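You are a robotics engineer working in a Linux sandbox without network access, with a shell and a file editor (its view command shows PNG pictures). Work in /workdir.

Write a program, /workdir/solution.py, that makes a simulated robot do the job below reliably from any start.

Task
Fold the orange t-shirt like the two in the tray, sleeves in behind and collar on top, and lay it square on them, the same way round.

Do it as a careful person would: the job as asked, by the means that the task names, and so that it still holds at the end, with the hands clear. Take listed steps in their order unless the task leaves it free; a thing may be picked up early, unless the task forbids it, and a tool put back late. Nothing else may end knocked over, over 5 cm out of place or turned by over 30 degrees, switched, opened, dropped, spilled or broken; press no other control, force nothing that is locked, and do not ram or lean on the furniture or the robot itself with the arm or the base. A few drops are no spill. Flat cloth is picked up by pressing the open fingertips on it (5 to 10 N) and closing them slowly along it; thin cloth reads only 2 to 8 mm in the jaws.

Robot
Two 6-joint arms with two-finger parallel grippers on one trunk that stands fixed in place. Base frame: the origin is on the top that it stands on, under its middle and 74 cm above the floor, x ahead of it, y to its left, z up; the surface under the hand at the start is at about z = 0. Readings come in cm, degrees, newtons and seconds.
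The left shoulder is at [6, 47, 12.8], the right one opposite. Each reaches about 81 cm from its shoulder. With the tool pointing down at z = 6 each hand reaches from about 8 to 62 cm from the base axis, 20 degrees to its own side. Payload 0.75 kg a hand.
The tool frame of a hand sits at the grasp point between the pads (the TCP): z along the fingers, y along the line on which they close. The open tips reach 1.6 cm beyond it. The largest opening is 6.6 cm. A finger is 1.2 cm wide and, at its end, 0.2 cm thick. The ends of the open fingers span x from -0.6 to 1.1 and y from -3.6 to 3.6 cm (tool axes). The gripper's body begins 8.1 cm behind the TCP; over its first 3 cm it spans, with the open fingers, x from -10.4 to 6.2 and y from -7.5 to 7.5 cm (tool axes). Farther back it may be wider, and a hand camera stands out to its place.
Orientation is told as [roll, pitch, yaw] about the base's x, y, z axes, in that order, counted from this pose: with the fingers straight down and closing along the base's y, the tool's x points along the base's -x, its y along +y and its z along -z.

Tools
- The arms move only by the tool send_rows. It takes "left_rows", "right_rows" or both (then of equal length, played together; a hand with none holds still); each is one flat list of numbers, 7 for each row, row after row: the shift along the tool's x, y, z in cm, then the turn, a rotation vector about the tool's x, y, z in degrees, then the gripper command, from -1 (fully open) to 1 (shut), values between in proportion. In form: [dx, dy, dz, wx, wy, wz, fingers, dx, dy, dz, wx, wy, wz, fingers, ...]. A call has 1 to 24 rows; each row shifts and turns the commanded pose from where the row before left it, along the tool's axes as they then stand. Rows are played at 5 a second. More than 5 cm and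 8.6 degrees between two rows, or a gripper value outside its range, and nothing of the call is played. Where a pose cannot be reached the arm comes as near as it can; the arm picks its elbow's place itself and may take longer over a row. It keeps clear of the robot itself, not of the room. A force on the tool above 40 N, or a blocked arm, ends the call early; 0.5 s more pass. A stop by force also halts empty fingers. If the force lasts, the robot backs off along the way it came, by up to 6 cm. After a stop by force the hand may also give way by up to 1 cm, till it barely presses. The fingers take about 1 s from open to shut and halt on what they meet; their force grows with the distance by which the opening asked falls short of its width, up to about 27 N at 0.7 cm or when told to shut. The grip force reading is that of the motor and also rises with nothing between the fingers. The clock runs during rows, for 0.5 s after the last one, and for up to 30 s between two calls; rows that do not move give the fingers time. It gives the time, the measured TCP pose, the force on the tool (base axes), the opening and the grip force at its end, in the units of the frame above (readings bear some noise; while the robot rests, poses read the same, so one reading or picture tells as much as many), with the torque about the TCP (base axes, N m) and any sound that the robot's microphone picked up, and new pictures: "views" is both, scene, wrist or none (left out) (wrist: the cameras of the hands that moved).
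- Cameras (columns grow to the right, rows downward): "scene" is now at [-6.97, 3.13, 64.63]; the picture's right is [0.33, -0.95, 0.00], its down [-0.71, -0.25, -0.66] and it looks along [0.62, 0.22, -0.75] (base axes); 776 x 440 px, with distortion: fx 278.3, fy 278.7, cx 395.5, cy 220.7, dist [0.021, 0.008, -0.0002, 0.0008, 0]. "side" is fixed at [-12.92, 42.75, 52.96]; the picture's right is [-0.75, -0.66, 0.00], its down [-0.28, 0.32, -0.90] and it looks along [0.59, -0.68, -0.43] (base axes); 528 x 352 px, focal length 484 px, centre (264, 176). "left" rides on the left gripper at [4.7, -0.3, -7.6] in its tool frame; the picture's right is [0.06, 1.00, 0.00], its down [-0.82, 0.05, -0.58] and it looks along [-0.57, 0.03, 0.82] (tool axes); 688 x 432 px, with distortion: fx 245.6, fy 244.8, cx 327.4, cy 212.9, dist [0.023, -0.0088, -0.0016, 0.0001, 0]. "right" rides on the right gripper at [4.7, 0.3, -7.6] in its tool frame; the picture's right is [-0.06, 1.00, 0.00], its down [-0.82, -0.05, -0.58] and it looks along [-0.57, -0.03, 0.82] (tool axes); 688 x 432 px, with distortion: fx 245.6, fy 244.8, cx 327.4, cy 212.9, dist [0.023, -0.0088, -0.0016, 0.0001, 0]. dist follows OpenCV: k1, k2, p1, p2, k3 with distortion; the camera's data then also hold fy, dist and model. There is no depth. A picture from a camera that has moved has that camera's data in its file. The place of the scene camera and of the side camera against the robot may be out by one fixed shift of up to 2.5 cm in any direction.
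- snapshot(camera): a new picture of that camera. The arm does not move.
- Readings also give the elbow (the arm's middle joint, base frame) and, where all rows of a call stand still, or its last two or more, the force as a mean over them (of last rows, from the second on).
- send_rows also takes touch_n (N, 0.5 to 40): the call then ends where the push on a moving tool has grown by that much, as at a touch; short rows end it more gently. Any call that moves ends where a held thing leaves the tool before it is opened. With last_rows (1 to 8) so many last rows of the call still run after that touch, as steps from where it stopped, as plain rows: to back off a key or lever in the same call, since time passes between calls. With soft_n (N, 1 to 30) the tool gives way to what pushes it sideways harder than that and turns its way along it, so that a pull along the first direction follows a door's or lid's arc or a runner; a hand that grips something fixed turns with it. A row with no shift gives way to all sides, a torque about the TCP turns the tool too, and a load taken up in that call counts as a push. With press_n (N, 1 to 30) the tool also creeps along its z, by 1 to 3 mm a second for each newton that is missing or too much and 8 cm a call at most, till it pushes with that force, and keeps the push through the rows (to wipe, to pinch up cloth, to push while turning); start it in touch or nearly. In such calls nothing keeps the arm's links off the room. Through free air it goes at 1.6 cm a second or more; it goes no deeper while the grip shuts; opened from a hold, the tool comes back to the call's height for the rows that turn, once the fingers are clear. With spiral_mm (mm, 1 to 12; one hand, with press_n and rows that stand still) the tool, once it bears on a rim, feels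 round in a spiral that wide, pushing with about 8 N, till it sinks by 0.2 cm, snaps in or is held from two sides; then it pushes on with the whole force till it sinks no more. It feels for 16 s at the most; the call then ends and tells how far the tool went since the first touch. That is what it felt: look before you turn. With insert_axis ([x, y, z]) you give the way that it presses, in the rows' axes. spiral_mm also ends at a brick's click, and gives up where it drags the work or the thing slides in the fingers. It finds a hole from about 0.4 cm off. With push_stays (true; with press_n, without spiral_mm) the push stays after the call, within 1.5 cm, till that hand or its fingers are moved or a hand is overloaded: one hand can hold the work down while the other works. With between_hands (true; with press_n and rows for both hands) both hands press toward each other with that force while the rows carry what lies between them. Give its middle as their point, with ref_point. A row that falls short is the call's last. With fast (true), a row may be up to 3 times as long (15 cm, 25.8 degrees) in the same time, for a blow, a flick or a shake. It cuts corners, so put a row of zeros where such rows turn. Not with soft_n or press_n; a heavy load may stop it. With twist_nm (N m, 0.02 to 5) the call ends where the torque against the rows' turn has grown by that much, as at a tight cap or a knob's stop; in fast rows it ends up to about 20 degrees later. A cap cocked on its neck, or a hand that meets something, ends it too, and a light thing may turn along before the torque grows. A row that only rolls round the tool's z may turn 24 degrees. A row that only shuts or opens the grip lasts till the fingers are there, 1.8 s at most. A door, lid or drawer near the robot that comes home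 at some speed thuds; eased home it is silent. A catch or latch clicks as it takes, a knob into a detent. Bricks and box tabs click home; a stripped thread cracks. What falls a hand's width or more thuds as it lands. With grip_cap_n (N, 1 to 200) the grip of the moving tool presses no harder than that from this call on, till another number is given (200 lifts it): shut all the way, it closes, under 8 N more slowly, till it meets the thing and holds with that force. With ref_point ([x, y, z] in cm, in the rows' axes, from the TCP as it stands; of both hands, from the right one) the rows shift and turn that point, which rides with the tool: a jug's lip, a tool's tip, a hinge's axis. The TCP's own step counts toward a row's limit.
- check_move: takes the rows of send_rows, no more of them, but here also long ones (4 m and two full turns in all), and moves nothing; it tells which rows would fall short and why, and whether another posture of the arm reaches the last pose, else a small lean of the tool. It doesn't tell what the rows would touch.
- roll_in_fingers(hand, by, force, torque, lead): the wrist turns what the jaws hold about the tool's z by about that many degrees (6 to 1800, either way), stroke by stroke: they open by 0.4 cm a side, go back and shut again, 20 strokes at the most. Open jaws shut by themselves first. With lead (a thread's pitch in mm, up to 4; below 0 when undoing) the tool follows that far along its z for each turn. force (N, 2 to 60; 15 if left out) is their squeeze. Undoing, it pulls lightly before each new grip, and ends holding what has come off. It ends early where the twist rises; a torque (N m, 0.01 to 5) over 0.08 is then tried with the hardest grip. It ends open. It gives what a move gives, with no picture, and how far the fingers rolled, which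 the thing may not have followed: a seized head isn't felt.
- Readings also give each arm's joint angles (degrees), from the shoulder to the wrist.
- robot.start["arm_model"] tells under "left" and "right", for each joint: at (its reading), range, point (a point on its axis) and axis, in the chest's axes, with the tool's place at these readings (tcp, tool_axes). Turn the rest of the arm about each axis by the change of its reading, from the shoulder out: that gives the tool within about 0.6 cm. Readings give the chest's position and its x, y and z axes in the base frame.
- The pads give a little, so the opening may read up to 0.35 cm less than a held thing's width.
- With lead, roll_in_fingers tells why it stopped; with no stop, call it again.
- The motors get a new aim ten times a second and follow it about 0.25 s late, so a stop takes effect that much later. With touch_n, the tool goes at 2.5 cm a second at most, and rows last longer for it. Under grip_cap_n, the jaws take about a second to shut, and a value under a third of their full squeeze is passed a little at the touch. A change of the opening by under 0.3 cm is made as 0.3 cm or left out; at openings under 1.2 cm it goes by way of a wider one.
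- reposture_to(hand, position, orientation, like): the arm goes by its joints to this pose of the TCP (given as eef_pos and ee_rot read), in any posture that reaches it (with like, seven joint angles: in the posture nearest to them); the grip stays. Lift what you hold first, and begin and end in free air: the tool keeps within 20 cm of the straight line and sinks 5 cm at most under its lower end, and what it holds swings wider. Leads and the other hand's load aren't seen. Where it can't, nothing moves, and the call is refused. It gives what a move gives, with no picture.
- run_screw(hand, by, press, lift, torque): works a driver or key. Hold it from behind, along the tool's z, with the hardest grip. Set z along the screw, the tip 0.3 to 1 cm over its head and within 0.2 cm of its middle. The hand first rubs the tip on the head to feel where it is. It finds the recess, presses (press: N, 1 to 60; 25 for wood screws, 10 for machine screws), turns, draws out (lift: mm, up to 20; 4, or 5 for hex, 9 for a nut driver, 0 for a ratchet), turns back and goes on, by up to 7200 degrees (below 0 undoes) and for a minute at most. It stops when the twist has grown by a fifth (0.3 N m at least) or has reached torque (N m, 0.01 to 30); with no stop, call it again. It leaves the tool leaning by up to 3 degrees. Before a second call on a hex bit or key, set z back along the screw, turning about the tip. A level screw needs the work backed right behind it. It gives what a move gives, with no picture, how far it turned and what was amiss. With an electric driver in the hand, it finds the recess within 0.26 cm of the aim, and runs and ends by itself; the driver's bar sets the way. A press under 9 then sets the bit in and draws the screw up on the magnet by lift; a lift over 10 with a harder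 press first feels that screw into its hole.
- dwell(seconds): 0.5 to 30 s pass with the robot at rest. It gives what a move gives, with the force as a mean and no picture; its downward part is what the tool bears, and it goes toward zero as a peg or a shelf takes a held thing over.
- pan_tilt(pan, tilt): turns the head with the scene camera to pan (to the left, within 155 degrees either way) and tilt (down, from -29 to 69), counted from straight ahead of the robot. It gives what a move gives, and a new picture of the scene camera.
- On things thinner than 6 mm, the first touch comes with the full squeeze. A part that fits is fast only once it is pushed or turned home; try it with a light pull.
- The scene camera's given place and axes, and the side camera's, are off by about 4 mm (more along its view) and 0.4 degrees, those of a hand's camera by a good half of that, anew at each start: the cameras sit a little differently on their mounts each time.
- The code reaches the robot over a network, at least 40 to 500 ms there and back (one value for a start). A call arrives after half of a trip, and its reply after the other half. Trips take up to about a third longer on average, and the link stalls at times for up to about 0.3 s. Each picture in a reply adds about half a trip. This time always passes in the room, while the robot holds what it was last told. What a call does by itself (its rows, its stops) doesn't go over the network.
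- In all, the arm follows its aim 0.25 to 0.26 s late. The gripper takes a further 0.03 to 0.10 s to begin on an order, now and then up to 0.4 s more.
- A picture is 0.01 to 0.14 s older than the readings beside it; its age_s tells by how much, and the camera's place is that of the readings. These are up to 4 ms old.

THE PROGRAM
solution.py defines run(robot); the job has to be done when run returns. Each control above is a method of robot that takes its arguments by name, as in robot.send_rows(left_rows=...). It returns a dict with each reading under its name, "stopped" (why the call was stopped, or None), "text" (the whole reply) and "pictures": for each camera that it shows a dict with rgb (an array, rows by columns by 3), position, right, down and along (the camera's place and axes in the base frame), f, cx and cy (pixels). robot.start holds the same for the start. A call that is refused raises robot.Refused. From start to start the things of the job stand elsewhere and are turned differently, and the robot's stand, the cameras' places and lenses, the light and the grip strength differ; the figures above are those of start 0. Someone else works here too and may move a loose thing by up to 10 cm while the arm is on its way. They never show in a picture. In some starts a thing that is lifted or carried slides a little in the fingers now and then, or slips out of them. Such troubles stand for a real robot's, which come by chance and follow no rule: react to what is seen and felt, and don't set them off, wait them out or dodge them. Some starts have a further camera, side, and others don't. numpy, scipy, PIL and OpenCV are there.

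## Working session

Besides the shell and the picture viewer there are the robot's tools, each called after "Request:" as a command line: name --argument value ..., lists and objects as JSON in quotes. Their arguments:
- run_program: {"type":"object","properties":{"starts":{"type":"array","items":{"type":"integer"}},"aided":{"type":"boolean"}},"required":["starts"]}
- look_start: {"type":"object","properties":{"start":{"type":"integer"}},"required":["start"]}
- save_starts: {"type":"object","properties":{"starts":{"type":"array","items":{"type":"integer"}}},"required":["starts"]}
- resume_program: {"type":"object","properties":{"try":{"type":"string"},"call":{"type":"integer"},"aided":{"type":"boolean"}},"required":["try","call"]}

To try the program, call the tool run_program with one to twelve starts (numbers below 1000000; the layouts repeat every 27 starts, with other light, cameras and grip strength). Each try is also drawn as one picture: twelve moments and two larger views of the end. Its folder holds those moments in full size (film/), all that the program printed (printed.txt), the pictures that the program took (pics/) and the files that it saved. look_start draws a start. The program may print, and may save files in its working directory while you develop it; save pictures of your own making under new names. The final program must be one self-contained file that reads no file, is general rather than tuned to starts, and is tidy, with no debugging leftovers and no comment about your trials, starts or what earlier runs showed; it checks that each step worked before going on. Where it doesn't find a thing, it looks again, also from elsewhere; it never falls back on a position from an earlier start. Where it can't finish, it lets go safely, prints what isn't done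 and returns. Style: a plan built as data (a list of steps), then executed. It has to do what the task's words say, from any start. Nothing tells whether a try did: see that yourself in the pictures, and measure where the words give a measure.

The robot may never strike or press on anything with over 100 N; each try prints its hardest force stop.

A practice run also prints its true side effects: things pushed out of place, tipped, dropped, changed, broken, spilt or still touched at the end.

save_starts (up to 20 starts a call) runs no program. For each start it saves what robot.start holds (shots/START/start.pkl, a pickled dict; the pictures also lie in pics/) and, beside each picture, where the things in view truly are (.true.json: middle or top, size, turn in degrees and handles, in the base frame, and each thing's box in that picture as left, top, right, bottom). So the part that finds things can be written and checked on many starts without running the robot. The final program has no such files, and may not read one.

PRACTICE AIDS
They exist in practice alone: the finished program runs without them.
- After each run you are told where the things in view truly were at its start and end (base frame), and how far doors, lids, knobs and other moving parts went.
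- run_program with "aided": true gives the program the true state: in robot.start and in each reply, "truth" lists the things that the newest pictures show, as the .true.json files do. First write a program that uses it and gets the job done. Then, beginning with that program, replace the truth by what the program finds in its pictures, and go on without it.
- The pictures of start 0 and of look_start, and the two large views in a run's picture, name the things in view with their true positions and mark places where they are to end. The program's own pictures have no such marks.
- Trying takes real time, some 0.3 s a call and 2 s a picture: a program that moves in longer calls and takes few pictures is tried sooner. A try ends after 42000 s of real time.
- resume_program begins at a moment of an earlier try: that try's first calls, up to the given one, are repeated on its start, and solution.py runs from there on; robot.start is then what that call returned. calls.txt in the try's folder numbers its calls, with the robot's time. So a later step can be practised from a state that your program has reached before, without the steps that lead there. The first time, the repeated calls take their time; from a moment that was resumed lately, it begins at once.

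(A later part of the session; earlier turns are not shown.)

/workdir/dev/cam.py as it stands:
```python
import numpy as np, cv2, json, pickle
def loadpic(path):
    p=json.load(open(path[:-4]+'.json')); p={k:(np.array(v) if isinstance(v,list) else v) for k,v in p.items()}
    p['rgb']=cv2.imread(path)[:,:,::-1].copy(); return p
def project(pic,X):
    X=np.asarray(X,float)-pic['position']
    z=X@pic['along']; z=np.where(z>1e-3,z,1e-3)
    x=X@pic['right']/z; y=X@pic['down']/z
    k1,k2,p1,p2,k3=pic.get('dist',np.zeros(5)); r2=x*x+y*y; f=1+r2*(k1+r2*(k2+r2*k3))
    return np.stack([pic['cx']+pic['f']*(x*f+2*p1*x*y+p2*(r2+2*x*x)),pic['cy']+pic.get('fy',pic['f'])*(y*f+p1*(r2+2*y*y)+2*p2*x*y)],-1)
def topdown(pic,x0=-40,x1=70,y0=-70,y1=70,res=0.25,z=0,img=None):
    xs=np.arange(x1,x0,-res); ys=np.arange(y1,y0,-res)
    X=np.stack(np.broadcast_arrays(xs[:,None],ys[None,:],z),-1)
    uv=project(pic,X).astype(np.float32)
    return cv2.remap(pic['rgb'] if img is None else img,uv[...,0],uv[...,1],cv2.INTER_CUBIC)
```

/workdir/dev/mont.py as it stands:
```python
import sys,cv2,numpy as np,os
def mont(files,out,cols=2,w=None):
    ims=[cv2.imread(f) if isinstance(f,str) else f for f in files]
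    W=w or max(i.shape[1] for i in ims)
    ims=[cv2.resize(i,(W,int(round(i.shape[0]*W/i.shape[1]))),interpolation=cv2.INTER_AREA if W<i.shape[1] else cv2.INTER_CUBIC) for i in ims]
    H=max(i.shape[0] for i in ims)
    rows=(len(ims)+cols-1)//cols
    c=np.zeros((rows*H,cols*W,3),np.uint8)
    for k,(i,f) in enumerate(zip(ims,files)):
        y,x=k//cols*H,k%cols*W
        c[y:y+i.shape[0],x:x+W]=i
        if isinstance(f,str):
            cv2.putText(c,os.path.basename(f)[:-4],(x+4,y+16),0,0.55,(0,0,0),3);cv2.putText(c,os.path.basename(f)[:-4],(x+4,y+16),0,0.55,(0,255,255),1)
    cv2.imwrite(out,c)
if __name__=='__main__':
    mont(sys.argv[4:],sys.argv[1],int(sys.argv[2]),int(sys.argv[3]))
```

```bash
cd /workdir; ls runs/042_start134 | head -30; head -c 7000 runs/042_start134/log.txt; cat dev/build.sh dev/x34.py
```

```text
calls.txt
env.pkl
film
film.png
log.txt
pics
printed.txt
rec.pkl
solution.py
states.pkl
v002_attempt.look_scene.json
v002_attempt.look_scene.png
v003_pinch.hover_scene.json
v003_pinch.hover_scene.png
v007_look.park_scene.json
v007_look.park_scene.png
v008_pinch.hover_scene.json
v008_pinch.hover_scene.png
v012_look.park_scene.json
v012_look.park_scene.png
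v013_pinch.hover_scene.json
v013_pinch.hover_scene.png
v018_look.park_scene.json
v018_look.park_scene.png
v019_pinch.hover_scene.json
v019_pinch.hover_scene.png
v026_look.park_scene.json
v026_look.park_scene.png
v027_pinch.hover_scene.json
v027_pinch.hover_scene.png
>>> search
1 look.park t=1.8
2 attempt.look t=2.9
   area 305 frame None hem None flat None halved None tray [7.3, -23.5, 177.2] laid False flaws 
>>> open_out
3 pinch.hover t=8.2 cpu=1.5 |l 17.7,24.6,3.6 F3 w3.99 |r 9.8,10.2,3.0 F2 w3.99
4 pinch.press t=9.5 |l 17.4,24.5,1.4 F8 w4.03 |r 9.8,9.9,0.5 F2 w3.99 !! stopped in row 1 (left hand): the force on the tool passed its limit at 67 N (the readings are from after the stop); the commanded pose is now the measured one 
Setback while trying to open the shirt out until its hem shows: stopped in row 1 (left hand): the force on the tool passed its limit at 67 N (the readings are from after the stop); the commanded pose is now the measured one
5 let_go.release t=10.3 |l 17.4,24.5,1.4 F8 w4.03 |r 9.8,9.9,0.5 F1 w3.99
6 let_go.release t=11.6 |l 17.1,24.7,9.7 F-4 w3.99 |r 9.7,9.6,7.6 F-4 w3.99
7 look.park t=14.8
   area 307 frame None hem None flat None halved None tray [7.3, -23.5, 177.2] laid False flaws 
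>>> open_out
8 pinch.hover t=20.2 cpu=1.8 |l 14.7,24.7,3.3 F4 w3.99 |r 15.4,6.2,2.1 F-2 w3.99
9 pinch.press t=21.6 |l 14.6,24.5,0.7 F2 w3.99 |r 15.5,6.5,1.2 F-2 w3.99 !! stopped in row 1 (left hand): the force on the tool passed its limit at 50 N (the readings are from after the stop); the commanded pose is now the measured one 
Setback while trying to open the shirt out until its hem shows: stopped in row 1 (left hand): the force on the tool passed its limit at 50 N (the readings are from after the stop); the commanded pose is now the measured one
10 let_go.release t=22.4 |l 14.6,24.5,0.7 F2 w3.99 |r 15.5,6.5,1.2 F-2 w3.99
11 let_go.release t=23.6 |l 14.3,24.9,8.9 F-5 w3.99 |r 15.5,6.6,8.6 F-4 w3.99
12 look.park t=26.6
   area 311 frame None hem None flat None halved None tray [7.3, -23.5, 177.2] laid False flaws 
>>> open_out
13 pinch.hover t=31.6 cpu=1.0 |l 8.5,18.2,3.5 F3 w3.99 |r 18.0,6.7,4.0 F0 w3.99
14 pinch.press t=32.8 |l 8.5,17.8,0.5 F14 w4.03 |r 17.7,6.7,0.3 F13 w3.92
15 pinch.shut t=38.4 |l 8.5,17.8,0.5 F14 w0.8 |r 18.1,7.0,0.3 F6 w0.0
Setback while trying to open the shirt out until its hem shows: a hand has no hold on the shirt
16 let_go.release t=39.6 |l 8.3,17.7,0.5 F10 w2.59 |r 17.4,6.6,0.3 F13 w2.45
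17 let_go.release t=40.8 |l 8.1,18.7,8.0 F-5 w2.62 |r 17.5,6.2,6.2 F-5 w2.59
18 look.park t=43.9
   area 301 frame None hem None flat None halved None tray [7.3, -23.5, 177.2] laid False flaws 
>>> open_out
19 pinch.hover t=48.6 cpu=1.1 |l 19.8,24.7,3.5 F3 w4.03 |r 16.6,8.8,4.3 F2 w3.99
20 pinch.press t=50.0 |l 19.8,24.3,1.0 F36 w4.03 |r 16.6,9.5,0.9 F12 w3.99
21 pinch.press t=50.9 |l 19.8,24.2,1.0 F27 w3.99 |r 16.6,9.5,0.9 F12 w3.99
22 pinch.press t=51.7 |l 19.8,24.2,1.0 F16 w3.95 |r 16.6,9.5,0.9 F13 w3.99
23 pinch.shut t=53.5 |l 19.5,24.3,0.8 F16 w0.0 |r 16.5,9.6,0.9 F11 w0.56
Setback while trying to open the shirt out until its hem shows: a hand has no hold on the shirt
24 let_go.release t=54.7 |l 19.9,24.3,0.9 F20 w2.48 |r 16.6,9.6,0.8 F11 w2.52
25 let_go.release t=55.9 |l 19.1,25.0,8.4 F-5 w2.59 |r 16.1,8.4,5.8 F-5 w2.55
26 look.park t=59.0
   area 306 frame None hem None flat None halved None tray [7.3, -23.5, 177.2] laid False flaws 
>>> open_out
27 pinch.hover t=63.9 cpu=1.3 |l 8.0,21.2,3.5 F4 w3.99 |r 13.9,9.0,4.1 F3 w3.95
28 pinch.press t=65.1 |l 7.7,21.1,0.5 F16 w4.03 |r 13.9,9.4,0.9 F16 w3.92
29 pinch.shut t=70.7 |l 8.0,21.0,0.6 F23 w0.45 |r 14.3,9.4,0.7 F10 w0.28
30 open_out.hang_by_two t=74.8 |l 48.0,15.7,49.4 F-11 w0.42 |r 47.8,-8.0,50.1 F-10 w0.28
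31 open_out.hang_by_two t=80.0 |l 8.1,15.1,1.6 F2 w0.42 |r 8.3,-7.3,1.7 F-0 w0.28
32 hang_by_two.release t=81.1 |l 8.1,15.2,1.5 F2 w3.01 |r 8.1,-7.3,1.5 F0 w2.97
33 hang_by_two.release t=82.8 |l 5.2,15.8,9.3 F-5 w3.01 |r 5.0,-7.7,9.5 F-5 w2.97
34 look.park t=85.5
   area 895 frame None hem [[31.5, -10.8], [40.2, 9.0]] flat None halved None tray [7.3, -23.5, 177.0] laid False flaws 
>>> spread
35 pinch.hover t=90.5 cpu=1.8 |l 40.4,9.2,3.4 F2 w4.03 |r 31.4,-10.7,3.9 F4 w3.95
36 pinch.press t=91.8 |l 40.6,8.9,0.8 F19 w4.06 |r 31.5,-10.5,0.3 F18 w3.95
37 pinch.shut t=93.1 |l 40.6,8.8,0.7 F14 w0.28 |r 31.2,-10.1,0.4 F17 w0.21
38 spread.hang_by_two t=97.2 |l 56.7,20.1,49.3 F-8 w0.28 |r 48.9,-7.5,50.2 F-9 w0.21
39 spread.hang_by_two t=100.7 |l 53.1,21.6,27.1 F2 w0.28 |r 45.5,-5.5,27.5 F2 w0.21
40 spread.hang_by_two t=104.0 |l 21.5,29.3,1.0 F-2 w0.24 |r 14.5,2.6,2.0 F-1 w0.21
41 hang_by_two.release t=105.2 |l 21.4,29.3,0.9 F-2 w2.97 |r 14.5,2.7,1.9 F0 w3.01
42 hang_by_two.release t=106.7 |l 18.6,30.5,9.5 F-6 w2.97 |r 11.6,3.3,8.9 F-5 w3.01
43 look.park t=109.8
   area 1259 frame [16.5, 3.9, 378.0] hem None flat None halved None tray [7.3, -23.5, 177.2] laid False flaws [4.8, -4.5, 0.1, 2.0, 0.0, -0.9]
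>>> open_out
44 pinch.hover t=114.2 cpu=1.2 |l 51.9,23.8,3.1 F3 w3.95 |r 33.4,-8.9,3.7 F3 w3.99
45 pinch.press t=115.5 |l 52.2,23.5,0.4 F18 w3.95 |r 33.5,-8.8,0.3 F12 w3.99
46 pinch.shut t=116.9 |l 52.0,23.6,0.4 F14 w0.14 |r 33.4,-8.4,0.4 F14 w0.24
47 open_out.hang_by_two t=120.6 |l 53.5,31.4,48.0 F-4 w0.14 |r 52.3,-7.3,50.0 F-9 w0.24
48 open_out.hang_by_two t=125.9 |l 12.1,30.6,1.2 F2 w0.14 |r 12.3,-6.2,2.1 F3 w0.24
49 hang_by_two.release t=127.1 |l 12.1,30.5,1.1 F-0 w3.04 |r 12.1,-6.3,1.9 F2 w3.04
50 hang_by_two.release t=128.7 |l 9.1,30.8,9.5 F-5 w3.04 |r 9.2,-6.9,9.5 F-4 w3.04
51 look.park t=131.3
   area 869 frame None hem None flat None halved None tray [7.3, -23.5, 177.2] laid False flaws 
>>> open_out
52 pinch.hover t=135.1 cpu=0.9 |l 45.2,21.4,3.2 F2 w4.03
53 pinch.press t=136.2 |l 45.3,20.9,0.4 F16 w3.99
54 pinch.shut t=137.6 |l 45.1,20.5,0.3 F11 w0.28
55 hang_by_one.trail t=141.4 |l 34.8,26.0,52.1 F10 w0.28
56 hang_by_one.trail t=145.8 |l 34.5,-18.5,1.3 F3 w0.28
57 trail.release t=147.0 |l 34.4,-18.5,1.2 F1 w3.95
58 trail.release t=148.5 |l 34.6,-20.5,7.1 F-3 w3.95
59 look.park t=152.0
   area 652 frame None hem None flat None halved None tray [7.3, -23.5, 177.2] laid False flaws 
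>>> open_out
60 pinch.hover t=156.0 cpu=1.2 |l 44.5,21.7,3.1 F3 w3.95 |r 34.6,-18.5,4.1 F4 w4.06
61 pinch.press t=157.3 |l 44.7,21.3,0.8 F20 w4.03 |r 34.6,-18.5,0.2 F21 w3.95
62 pinch.shut t=158.8 |l 44.6,21.0,0.7 F13 w0.28 |r 34.6,-18.1,0.3 F18 w0.38
63 open_out.hang_by_two t=163.0 |l 56.4,33.3,49.4 F-5 w0.24 |r 56.0,-9.6,49.8 F-8 w0.35
64 open_out.hang_by_two t=167.1 |l 58.3,33.1,32.4 F4 w0.24 |r 57.9,-9.1,32.7 F1 w0.35
65 open_out.hang_by_two t=170.7 |l 16.3,32.0,1.5 F4 w0.24 |r 16.2,-8.9,1.7 F0 w0.35
66 hang_by_two.release t=171.9 |l 16.1,32.0,1.4 F4 w3.04 |r 16.1,-8.8,1.7 F-0 w3.04
67 hang_by_two.release t=173.2 |l 12.9,32.9,9.6 F-5 w3.04 |r 13.2,-8.6,9.6 F-5 w3.04
68 look.park t=175.7
   area 1074 frame None hem [[47.2, 0.2], [45.5, 27.8]] flat None halved None tray [7.3, -23.5, 177.2] laid False flaws 
>>> spread
69 pinch.hover t=181.0 cpu=1.9 |l 45.5,27.7,3.4 F4 w4.03 |r 47.0,0.0,3.5 F0 w4.06
70 pinch.press t=182.3 |l 45.8,27.6,0.7 F20 w4.09 |r 47.2,0.3,0.3 F4 w4.03
71 pinch.press t=183.1 |l 45.8,27.6,0.7 F19 w4.09 |r 47.3,0.4,0.3 F11 w3.99
72 pinch.shut t=184.4 |l 45#!/bin/bash
cd /workdir; cat src/[a-y]_*.py dev/spy.py dev/trace.py "$@" > solution.py; python3 -m py_compile solution.py
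LIMIT=430; NOREDO=False
def measure(job,tag,side,collar):
    t=job.robot.truth; o,g=t['orange t-shirt'],t['folded green t-shirt']; P=np.r_[g['centre'][:2],g['yaw']-90]; s=-side*collar
    if 'corners' not in o: log('M',tag,'no corners'); return
    c=np.c_[local(P,np.array(o['corners'])[:,:2])*(1,s),np.array(o['corners'])[:,2]]; q=np.array([c[(c[:,:2]@d).argmax()] for d in ((-1,-1),(1,-1),(-1,1),(1,1))])
    log('M',tag,collar,side,np.r_[q[:,1],q[[0,2,1,3],0],local(P,o['neck'][:2])*(1,s),o['top_z']])
_lay,_fs=Job.lay_square,Job.fold_sides
def lay_square(self,side,collar,span): self.sc=(side,collar); _lay(self,side,collar,span)
def fold_sides(self):
    _fs(self)
    if self.robot.truth: measure(self,'fin',*self.sc)
Job.fold_sides=fold_sides; Job.lay_square=lay_square
PLAN[6]=PLAN[6]._replace(act=fold_sides)
```

```bash
cd /workdir; cat dev/trace.py; cat dev/story.py; cat dev/vt.py
```

```text
# ---- development only: logs what the job believes after each attempt
_attempt,_run=attempt,run
LIMIT=250; NOREDO=True; NORETURN=False
class TimeUp(Exception): pass
def attempt(job,act,name):
    r=job.robot
    if job.arms.reading['time_s']-r.start['time_s']>LIMIT: raise TimeUp
    if NOREDO and job.on_pile() and (NORETURN or act is not Job.return_tray): raise TimeUp
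    log('>>>',act.__name__); k0=r.k
    _attempt(job,act,name)
    c=job.cloth
    st=dict(k0=k0,k=r.k,act=act.__name__,t=job.arms.reading['time_s'],truth=dict(r.truth),**{k:getattr(job,k,None) for k in ('error','tray','home','pile_in_tray','held','spreads','openings','tray_taken')})
    if job.table is not None and not os.path.exists('env.pkl') and INRUN: pickle.dump(dict(table=job.table,palette=vars(job.palette)),open('env.pkl','wb'))
    if c is not None:
        st.update(edge=c.edge,frame=c.frame,hem=job.hem(),flat=job.flat_frame(),halved=c.halved(),on_pile=job.on_pile(),area=c.area,laid=job.lies_on_pile())
        log('   area',round(c.area),'frame',c.frame,'hem',st['hem'],'flat',st['flat'],'halved',st['halved'] and round(st['halved'][1],1),'tray',job.tray,'laid',st['laid'],'flaws',np.array(DEBUG,float) if c.frame is not None else '')
    STATES.append(st)
    if INRUN: pickle.dump(STATES,open('states.pkl','wb'))
STATES=[]
def run(robot):
    try: _run(Spy(robot))
    except TimeUp: log('TIME UP')
    except Exception:
        import traceback; log(traceback.format_exc())
# usage: story.py RUN [starts] [--acts a,b] [--ppc n] : one row of top-down views for each start
exec(open('/workdir/dev/vt.py').read())
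import argparse
ap=argparse.ArgumentParser(); ap.add_argument('run'); ap.add_argument('starts',nargs='*'); ap.add_argument('--acts'); ap.add_argument('--ppc',type=float,default=2.6); ap.add_argument('--cols',type=int,default=9); ap.add_argument('--rows',action='store_true'); ap.add_argument('--box',default='2,60,-36,34'); ap.add_argument('--plain',action='store_true')
A=ap.parse_args(); ims=[]
ds=[f'/workdir/runs/{A.run}_start{s}' for s in A.starts] or sorted(glob.glob(f'/workdir/runs/{A.run}_start*'),key=lambda d:int(d.split('start')[1]))
for d in ds:
    if not os.path.exists(d+'/states.pkl'): continue
    row=[]
    for st in pickle.load(open(d+'/states.pkl','rb')):
        if (st['act'] not in A.acts.split(',')) if A.acts else st['act']=='search': continue
        f=glob.glob(f"{d}/v{st['k']:03d}_*scene.png")
        if not f or st['error'] is None: continue
        c=Canvas(from_above(loadpic(f[0]),st['error'],5.9 if st.get('on_pile') else .7),*map(float,A.box.split(',')),A.ppc,f"{d.split('start')[1]}:{st['k']} {st['act'][:9]}"+(' F' if st.get('flat') is not None else '')+(' H' if st.get('halved') else '')+(' OK' if st.get('laid') else ''))
        t=st['truth'].get('orange t-shirt')
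        if not A.plain:
            if st.get('hem') is not None: c.poly(st['hem'],(255,255,255))
            if t and 'own_corners' in t: k=np.array(t['own_corners'])[:,:2]; c.dots(k[:2],(255,0,0),2).dots(k[2:],(0,130,0),2).dots(t['neck'][:2],(0,0,0),2)
        row.append(c.im)
    if A.rows and row: row=(row+[row[0]*0]*A.cols)[:A.cols]
    ims+=row
mont(ims,'/workdir/tmp/m.png',A.cols); print(len(ims))
import sys,glob,json,pickle,os,time
sys.path.insert(0,'/workdir/dev')
from cam import loadpic
from mont import mont
for f in sorted(glob.glob('/workdir/src/[a-y]_*.py')): exec(compile(open(f).read(),f,'exec'))
Z3=np.zeros(6)
class Canvas:
    def __init__(s,img,x0=2,x1=60,y0=-40,y1=30,ppc=6,title=''):
        s.x1,s.y1,s.ppc=x1,y1,ppc
        X,Y=np.meshgrid(np.arange(x1,x0,-1/ppc),np.arange(y1,y0,-1/ppc),indexing='ij'); s.P=np.stack([X,Y],-1)
        s.im=np.ascontiguousarray(np.stack([sample(img[...,k],s.P) for k in (2,1,0)],-1).clip(0,255).astype(np.uint8)); s.n=0; s.text(title)
    def px(s,p): p=np.asarray(p); return np.stack([(s.y1-p[...,1])*s.ppc,(s.x1-p[...,0])*s.ppc],-1).round().astype(np.int32)
    def mask(s,m,c=(255,0,0)):
        cs,_=cv2.findContours((sample(m,s.P)>0.5).astype(np.uint8),cv2.RETR_LIST,cv2.CHAIN_APPROX_NONE); cv2.drawContours(s.im,cs,-1,c,1); return s
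    def poly(s,p,c=(0,0,0)): cv2.polylines(s.im,[s.px(p)],True,c,1,cv2.LINE_AA); return s
    def dots(s,p,c=(0,0,0),r=3):
        for q in np.reshape(p,(-1,2)): cv2.circle(s.im,tuple(map(int,s.px(q))),r,c,-1)
        return s
    def text(s,t):
        s.n+=1; cv2.putText(s.im,t,(3,13*s.n),0,0.42,(0,0,0),3); cv2.putText(s.im,t,(3,13*s.n),0,0.42,(0,255,255),1); return s
def name(f): return os.path.basename(os.path.dirname(f)).replace('_start','/')+' '+os.path.basename(f)[1:-10]
def states(run,starts=None):
    ds=[f'/workdir/runs/{run}_start{s}' for s in starts] if starts else sorted(glob.glob(f'/workdir/runs/{run}_start*'),key=lambda d:int(d.split('start')[1]))
    for d in ds:
        if not os.path.exists(d+'/env.pkl'): continue
        env=pickle.load(open(d+'/env.pkl','rb')); pal=Palette.__new__(Palette); vars(pal).update(env['palette'])
        for st in pickle.load(open(d+'/states.pkl','rb')):
            f=glob.glob(f"{d}/v{st['k']:03d}_*scene.png")
            if f: yield dict(st,f=f[0],pal=pal,table=env['table'],s=int(d.split('start')[1]),id=f"{d.split('start')[1]}:{st['k']}",dir=d)
def truedots(c,st):
    t=st['truth'].get('orange t-shirt')
    if t and 'own_corners' in t: k=np.array(t['own_corners'])[:,:2]; c.dots(k[:2],(255,0,0),2).dots(k[2:],(0,130,0),2).dots(t['neck'][:2],(0,0,0),2)
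    return c
```

```bash
cd /workdir; for r in 034 035 036 037 038 039 040 041 042; do grep -H "!! stopped" runs/${r}_start*/log.txt 2>/dev/null | cut -c1-230 | sed 's/runs\///; s/log.txt://; s/the force on the tool passed its limit//; s/(the readings.*//'; done; grep -v "^[0-9]" runs/042_start134/log.txt | cut -c1-200 | tail -42
```

```text
034_start85/38 draw_tray.slide_tray t=108.3 |l 48.1,41.5,0.8 F-3 w0.55 !! stopped in row 5 (left hand):  at 41 N 
034_start91/46 pinch.shut t=119.5 |l 9.2,8.8,0.8 F3 w1.3 |r 2.3,-16.4,0.5 F6 w0.24 !! stopped in row 1 (left hand):  at 47 N 
038_start101/111 pinch.shut t=305.3 |l 28.9,7.2,-0.0 F-1 w0.29 |r 8.0,-23.3,0.1 F0 w1.39 !! stopped in row 1 (right hand):  at 49 N 
038_start104/100 spread.hang_by_two t=255.7 |l 7.5,14.1,45.5 F9 w0.44 |r 7.6,-14.1,45.3 F9 w0.0 !! stopped in row 3 (right hand): the held thing left the tool; the commanded pose is now the measured one 
038_start106/120 hang_by_two.pinch t=316.6 |l 25.0,14.9,0.2 F4 w4.0 |r 29.0,-24.1,0.4 F6 w3.71 !! stopped in row 1 (right hand): the held thing left the tool; the commanded pose is now the measured one 
038_start107/38 draw_tray.slide_tray t=107.9 |r -7.7,-22.5,0.5 F7 w2.66 !! stopped in row 2 (right hand):  at 47 N 
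038_start98/131 spread.hang_by_two t=358.4 |l 50.0,10.6,50.2 F-3 w0.04 |r 49.7,-17.9,50.2 F-5 w0.23 !! stopped in row 14 (left hand): the held thing left the tool; the commanded pose is now the measured one 
042_start134/4 pinch.press t=9.5 |l 17.4,24.5,1.4 F8 w4.03 |r 9.8,9.9,0.5 F2 w3.99 !! stopped in row 1 (left hand):  at 67 N 
042_start134/9 pinch.press t=21.6 |l 14.6,24.5,0.7 F2 w3.99 |r 15.5,6.5,1.2 F-2 w3.99 !! stopped in row 1 (left hand):  at 50 N 
042_start138/95 spread.hang_by_two t=305.6 |l 19.9,25.6,1.3 F-2 w0.35 |r 12.3,-1.5,1.2 F0 w0.0 !! stopped in row 22 (right hand): the held thing left the tool; the commanded pose is now the measured one 
042_start138/119 pinch.hover t=367.3 cpu=0.9 |l 20.4,25.6,0.2 F9 w4.06 |r 9.8,-4.1,11.4 F1 w4.03 !! stopped in row 10 (left hand):  at 54 N 
042_start93/119 pinch.hover t=358.3 |l 49.1,7.8,15.0 F3 w3.94 |r 31.5,6.6,13.5 F2 w3.96 !! stopped in row 9 (right hand):  at 41 N 
042_start93/130 pinch.hover t=393.1 cpu=1.8 |l 48.5,7.8,14.0 F1 w4.0 |r 31.1,6.5,16.0 F3 w3.98 !! stopped in row 21 (right hand):  at 40 N 
>>> open_out
Setback while trying to open the shirt out until its hem shows: a hand has no hold on the shirt
   area 306 frame None hem None flat None halved None tray [7.3, -23.5, 177.2] laid False flaws 
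>>> open_out
   area 895 frame None hem [[31.5, -10.8], [40.2, 9.0]] flat None halved None tray [7.3, -23.5, 177.0] laid False flaws 
>>> spread
   area 1259 frame [16.5, 3.9, 378.0] hem None flat None halved None tray [7.3, -23.5, 177.2] laid False flaws [4.8, -4.5, 0.1, 2.0, 0.0, -0.9]
>>> open_out
   area 869 frame None hem None flat None halved None tray [7.3, -23.5, 177.2] laid False flaws 
>>> open_out
   area 652 frame None hem None flat None halved None tray [7.3, -23.5, 177.2] laid False flaws 
>>> open_out
   area 1074 frame None hem [[47.2, 0.2], [45.5, 27.8]] flat None halved None tray [7.3, -23.5, 177.2] laid False flaws 
>>> spread
   area 1418 frame [57.6, 3.8, 160.5] hem [[21.8, 28.5], [14.8, 1.8]] flat [58.0, 5.0, 165.9] halved None tray [7.3, -23.5, 177.2] laid False flaws [-1.0, -1.2, 0.1, -0.9, 0.4, -0.2]
>>> fold_half
   area 785 frame [36.7, 24.1, 217.2] hem None flat None halved 22.7 tray [7.3, -23.5, 177.2] laid False flaws [31.5, -34.0, 0.0, 9.9, -0.4, -0.1]
>>> draw_tray
Setback while trying to draw the tray within reach of both hands: a hand fell short of its place
   area 785 frame [36.7, 24.1, 217.0] hem None flat None halved 22.7 tray [17.8, -17.3, -132.1] laid False flaws [31.5, -34.0, 0.0, 9.9, -0.4, -0.1]
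>>> fold_sides
LAY -1 1 [0.0, 0.0, 0.0] [-2.1, 0.7, 1.5]
LAY -1 1 [2.3, -3.0, -0.9] [-0.1, 0.4, -0.3]
M fin 1 -1 [-8.8, -9.6, 9.6, 8.7, -9.6, -8.4, 11.3, 11.1, -8.6, 1.0, 8.6]
   area 445 frame [26.8, -10.1, 224.6] hem None flat None halved None tray [17.9, -17.6, -133.1] laid False flaws [1.9, 0.7, -0.3, 0.0, 0.7, 1.0, 0.8, 0.6, 0.5, 0.7, 0.6]
>>> make_room
Setback while trying to have the middle of the table free: a hand fell short of its place
   area 448 frame [27.3, -10.8, 223.2] hem None flat None halved None tray [18.2, -18.3, -135.0] laid False flaws [1.9, 0.7, -0.2, 0.1, 0.7, 1.0, 0.9, 0.5, 0.4, 0.7, 0.6]
>>> make_room
   area 456 frame [45.6, -30.7, 177.0] hem None flat None halved None tray [32.8, -29.2, -180.5] laid False flaws [1.7, 0.7, 0.2, 0.2, 0.7, 1.0, 0.7, 0.8, 0.4, 1.0, 0.7]
>>> open_out
   area 374 frame None hem None flat None halved None tray [32.7, -29.3, 179.1] laid False flaws 
>>> open_out
Setback while trying to open the shirt out until its hem shows: a hand has no hold on the shirt
   area 371 frame None hem None flat None halved None tray [32.7, -29.3, 179.1] laid False flaws 
>>> open_out
   area 620 frame None hem [[15.8, -8.0], [31.0, 8.5]] flat None halved None tray [32.7, -29.3, 179.1] laid False flaws 
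>>> spread
   area 941 frame None hem None flat None halved None tray [32.7, -29.3, 179.2] laid False flaws 
>>> open_out
   area 1247 frame None hem [[51.2, -5.0], [42.8, 18.0]] flat None halved None tray [32.7, -29.3, 179.0] laid False flaws 
TIME UP
```

```bash
cd /workdir; python3 dev/story.py 042 134 --ppc 3 --cols 7 --box=-12,66,-48,42
```

```text
20
```

View /workdir/tmp/m.png

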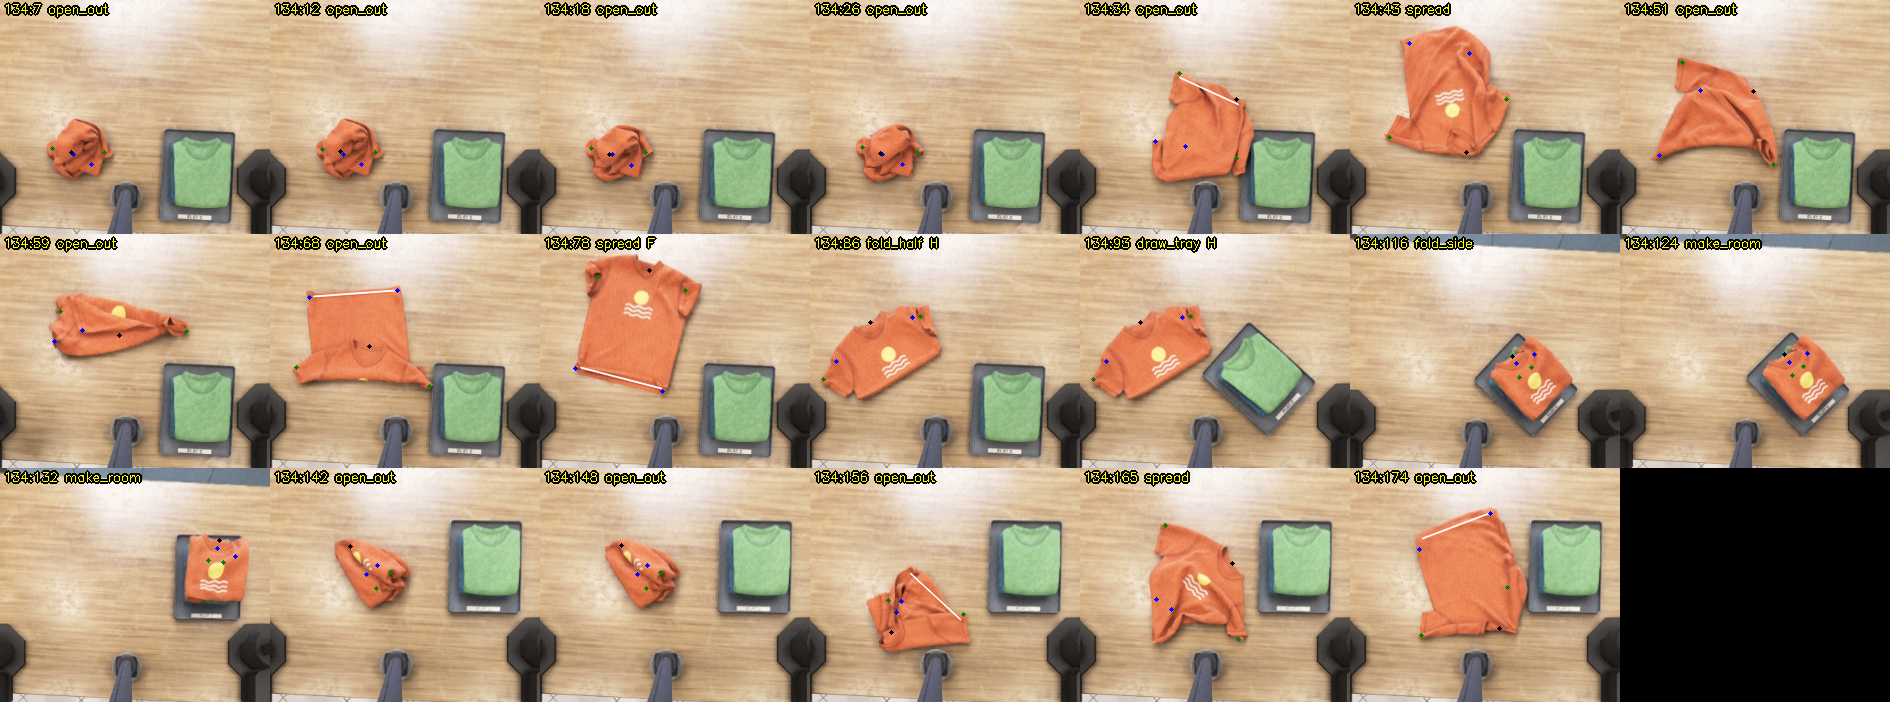

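```bash
cd /workdir; awk '/^10[4-9] |^11[0-9] |^12[0-3] /{p=1} p{print} /^123 /{exit}' runs/042_start138/log.txt | cut -c1-330; echo; awk '/^87 /{p=1} p{print} /^94 /{exit}' runs/042_start134/log.txt | cut -c1-400; cat dev/spy.py
```

```text
104 hang_by_two.release t=331.2 |l 19.7,25.1,1.2 F-0 w3.02 |r 12.4,-1.3,1.7 F1 w2.99
105 hang_by_two.release t=333.5 |l 16.7,26.3,9.6 F-4 w3.02 |r 9.6,-0.6,8.5 F-4 w2.99
106 look.park t=336.5
   area 1269 frame [49.3, -5.5, 149.8] hem None flat None halved None tray [4.2, 16.5, -27.7] laid False flaws [0.0, -1.5, 1.2, 1.8, -0.5, 0.0]
>>> open_out
107 pinch.hover t=340.6 cpu=1.0 |l 19.4,24.7,3.5 F4 w4.03 |r 29.0,-15.0,3.9 F3 w3.97
108 pinch.press t=342.1 |l 19.4,24.6,0.2 F11 w4.03 |r 29.0,-14.8,0.6 F14 w3.94
109 pinch.shut t=344.3 |l 19.5,24.6,0.2 F5 w0.32 |r 29.4,-14.7,0.6 F17 w0.46
110 open_out.hang_by_two t=348.2 |l 46.2,9.6,49.5 F-9 w0.32 |r 25.2,-26.5,50.2 F-14 w0.41
111 open_out.hang_by_two t=353.9 |l 18.4,25.7,1.1 F-2 w0.29 |r -1.9,-9.9,1.5 F1 w0.41
112 hang_by_two.release t=356.2 |l 18.2,25.8,1.0 F0 w2.99 |r -1.9,-9.8,1.4 F1 w3.02
113 hang_by_two.release t=357.9 |l 15.7,27.6,9.5 F-4 w2.99 |r -4.6,-8.6,5.2 F-5 w3.02 !! None right hand out of reach, approached as far as the arm can: row 4 (row 4: the arm would meet the robot's body; short by 3.8 cm and 2.0 degrees)
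Setback while trying to open the shirt out until its hem shows: a hand fell short of its place
114 let_go.back_off t=359.9 |l 23.7,27.6,10.0 F-1 w2.99 |r -4.6,-8.6,5.2 F-6 w3.02
115 let_go.release t=360.8 |l 23.8,27.6,10.0 F-1 w2.99 |r -4.6,-8.6,5.2 F-6 w3.02
116 let_go.release t=361.9 |l 23.9,27.5,10.6 F-5 w2.99 |r -4.6,-8.6,5.2 F-5 w3.02 !! None right hand out of reach, approached as far as the arm can: row 1 (row 1: the arm would meet the robot's body; short by 1.0 cm and 0.0 degrees)
Setback while trying to open the shirt out until its hem shows: a hand fell short of its place
117 let_go.release t=362.8 |l 23.9,27.5,10.7 F-4 w2.99 |r -4.6,-8.6,5.2 F-5 w3.02
118 let_go.release t=363.8 |l 23.9,27.4,11.5 F-6 w2.99 |r -4.6,-8.6,5.2 F-7 w3.02 !! None right hand out of reach, approached as far as the arm can: row 1 (row 1: the arm would meet the robot's body; short by 1.0 cm and 0.0 degrees)
Setback while trying to open the shirt out until its hem shows: a hand fell short of its place
   area 1269 frame [49.3, -5.5, 149.8] hem [[19.2, 24.8], [12.8, -3.2]] flat None halved None tray [4.2, 16.5, -27.7] laid False flaws [0.0, -1.5, 1.2, 1.8, -0.5, 0.0]
>>> spread
119 pinch.hover t=367.3 cpu=0.9 |l 20.4,25.6,0.2 F9 w4.06 |r 9.8,-4.1,11.4 F1 w4.03 !! stopped in row 10 (left hand): the force on the tool passed its limit at 54 N (the readings are from after the stop); the commanded pose is now the measured one 
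Setback while trying to spread the shirt, front up: stopped in row 10 (left hand): the force on the tool passed its limit at 54 N (the readings are from after the stop); the commanded pose is now the measured one
120 let_go.back_off t=369.4 |l 20.4,25.6,0.2 F9 w4.06 |r 18.0,-4.4,12.4 F-2 w4.03
121 let_go.release t=370.4 |l 20.4,25.6,0.2 F8 w4.06 |r 18.0,-4.4,12.4 F-2 w4.03
122 let_go.release t=372.0 |l 20.2,25.9,8.3 F-5 w4.0 |r 18.0,-4.3,19.7 F-4 w4.03
123 look.park t=374.7

87 slide_tray.hover t=230.2 cpu=1.2 |r -7.6,-22.6,5.6 F3 w2.83
88 slide_tray.press t=231.5 |r -7.6,-22.5,0.5 F16 w2.8
89 slide_tray.shut t=237.1 |r -7.8,-22.5,0.5 F16 w1.57
90 draw_tray.slide_tray t=240.8 |r 8.2,-27.7,0.6 F9 w0.38 !! None right hand out of reach, approached as far as the arm can: row 13 (row 13: the arm would meet the robot's body; short by 2.9 cm and 8.0 degrees)
Setback while trying to draw the tray within reach of both hands: a hand fell short of its place
91 let_go.release t=241.9 |r 8.3,-27.8,0.6 F2 w2.59
92 let_go.release t=243.2 |r 8.6,-28.5,9.0 F-6 w2.59
93 look.park t=246.4
   area 785 frame [36.7, 24.1, 217.0] hem None flat None halved 22.7 tray [17.8, -17.3, -132.1] laid False flaws [31.5, -34.0, 0.0, 9.9, -0.4, -0.1]
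>>> fold_sides
94 pinch.hover t=251.0 cpu=0.6 |l 37.5,11.9,3.5 F2 w6.4 |r 24.8,3.9,3.1 F3 w4.48
# ---- development only: records every call
import os, time, pickle, json
INRUN=os.path.basename(os.path.dirname(os.getcwd()))=='runs'
START=int(os.getcwd().split('start')[-1]) if INRUN else 0
_LOG=open('log.txt','w') if INRUN else None
_print=print
def log(*a): _print(*[np.round(x,1).tolist() if isinstance(x,(np.ndarray,np.floating)) else x for x in a],file=_LOG,flush=True)
print=log
class Spy:
    def __init__(s,r): s.r=r; s.start=r.start; s.Refused=r.Refused; s.k=0; s.rec=[]; s.truth={}; s.cpu=time.process_time(); s.see(r.start)
    def see(s,r):
        for t in r.get('truth') or []: s.truth[t['name']]=t
    def __getattr__(s,n):
        def call(**k):
            import inspect
            tag='.'.join([f.function for f in inspect.stack(0)[1:5] if f.function not in('move','run','<lambda>','execute','_run','<module>','_run_code','_run_module_code')][:2][::-1])
            cpu=time.process_time()-s.cpu
            r=getattr(s.r,n)(**k); s.k+=1; s.see(r)
            line=f"{s.k} {tag} t={r.get('time_s')}"+(f" cpu={cpu:.1f}" if cpu>0.5 else '')
            for h in HANDS:
                if h+'_eef_pos' in r and n=='send_rows':
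                    R=Rotation.from_euler('xyz',r[h+'_ee_rot'],degrees=True).as_matrix(); t=np.array(r[h+'_eef_pos'])-1.6*R[:,2]
                    if norm(t-PARKED[HANDS.index(h),:3])>3: line+=f" |{h[0]} {t[0]:.1f},{t[1]:.1f},{t[2]:.1f} F{r[h+'_wrist_force'][2]:.0f} w{r[h+'_gripper_width']}"
            if r.get('stopped') or 'short by' in r['text']: line+=' !! '+str(r.get('stopped'))+' '+' '.join(l for l in r['text'].split('\n') if 'short by' in l)
            log(line)
            for c,p in (r.get('pictures') or {}).items():
                f=f"v{s.k:03d}_{tag}_{c}"; cv2.imwrite(f+'.png',p['rgb'][:,:,::-1]); json.dump({k:(v.tolist() if hasattr(v,'tolist') else v) for k,v in p.items() if k!='rgb'},open(f+'.json','w'))
            s.rec.append((s.k,tag,{k:v for k,v in r.items() if k!='pictures'}))
            if INRUN and r.get('pictures'): pickle.dump(s.rec,open('rec.pkl','wb'))
            s.cpu=time.process_time()
            return r
        return call
```

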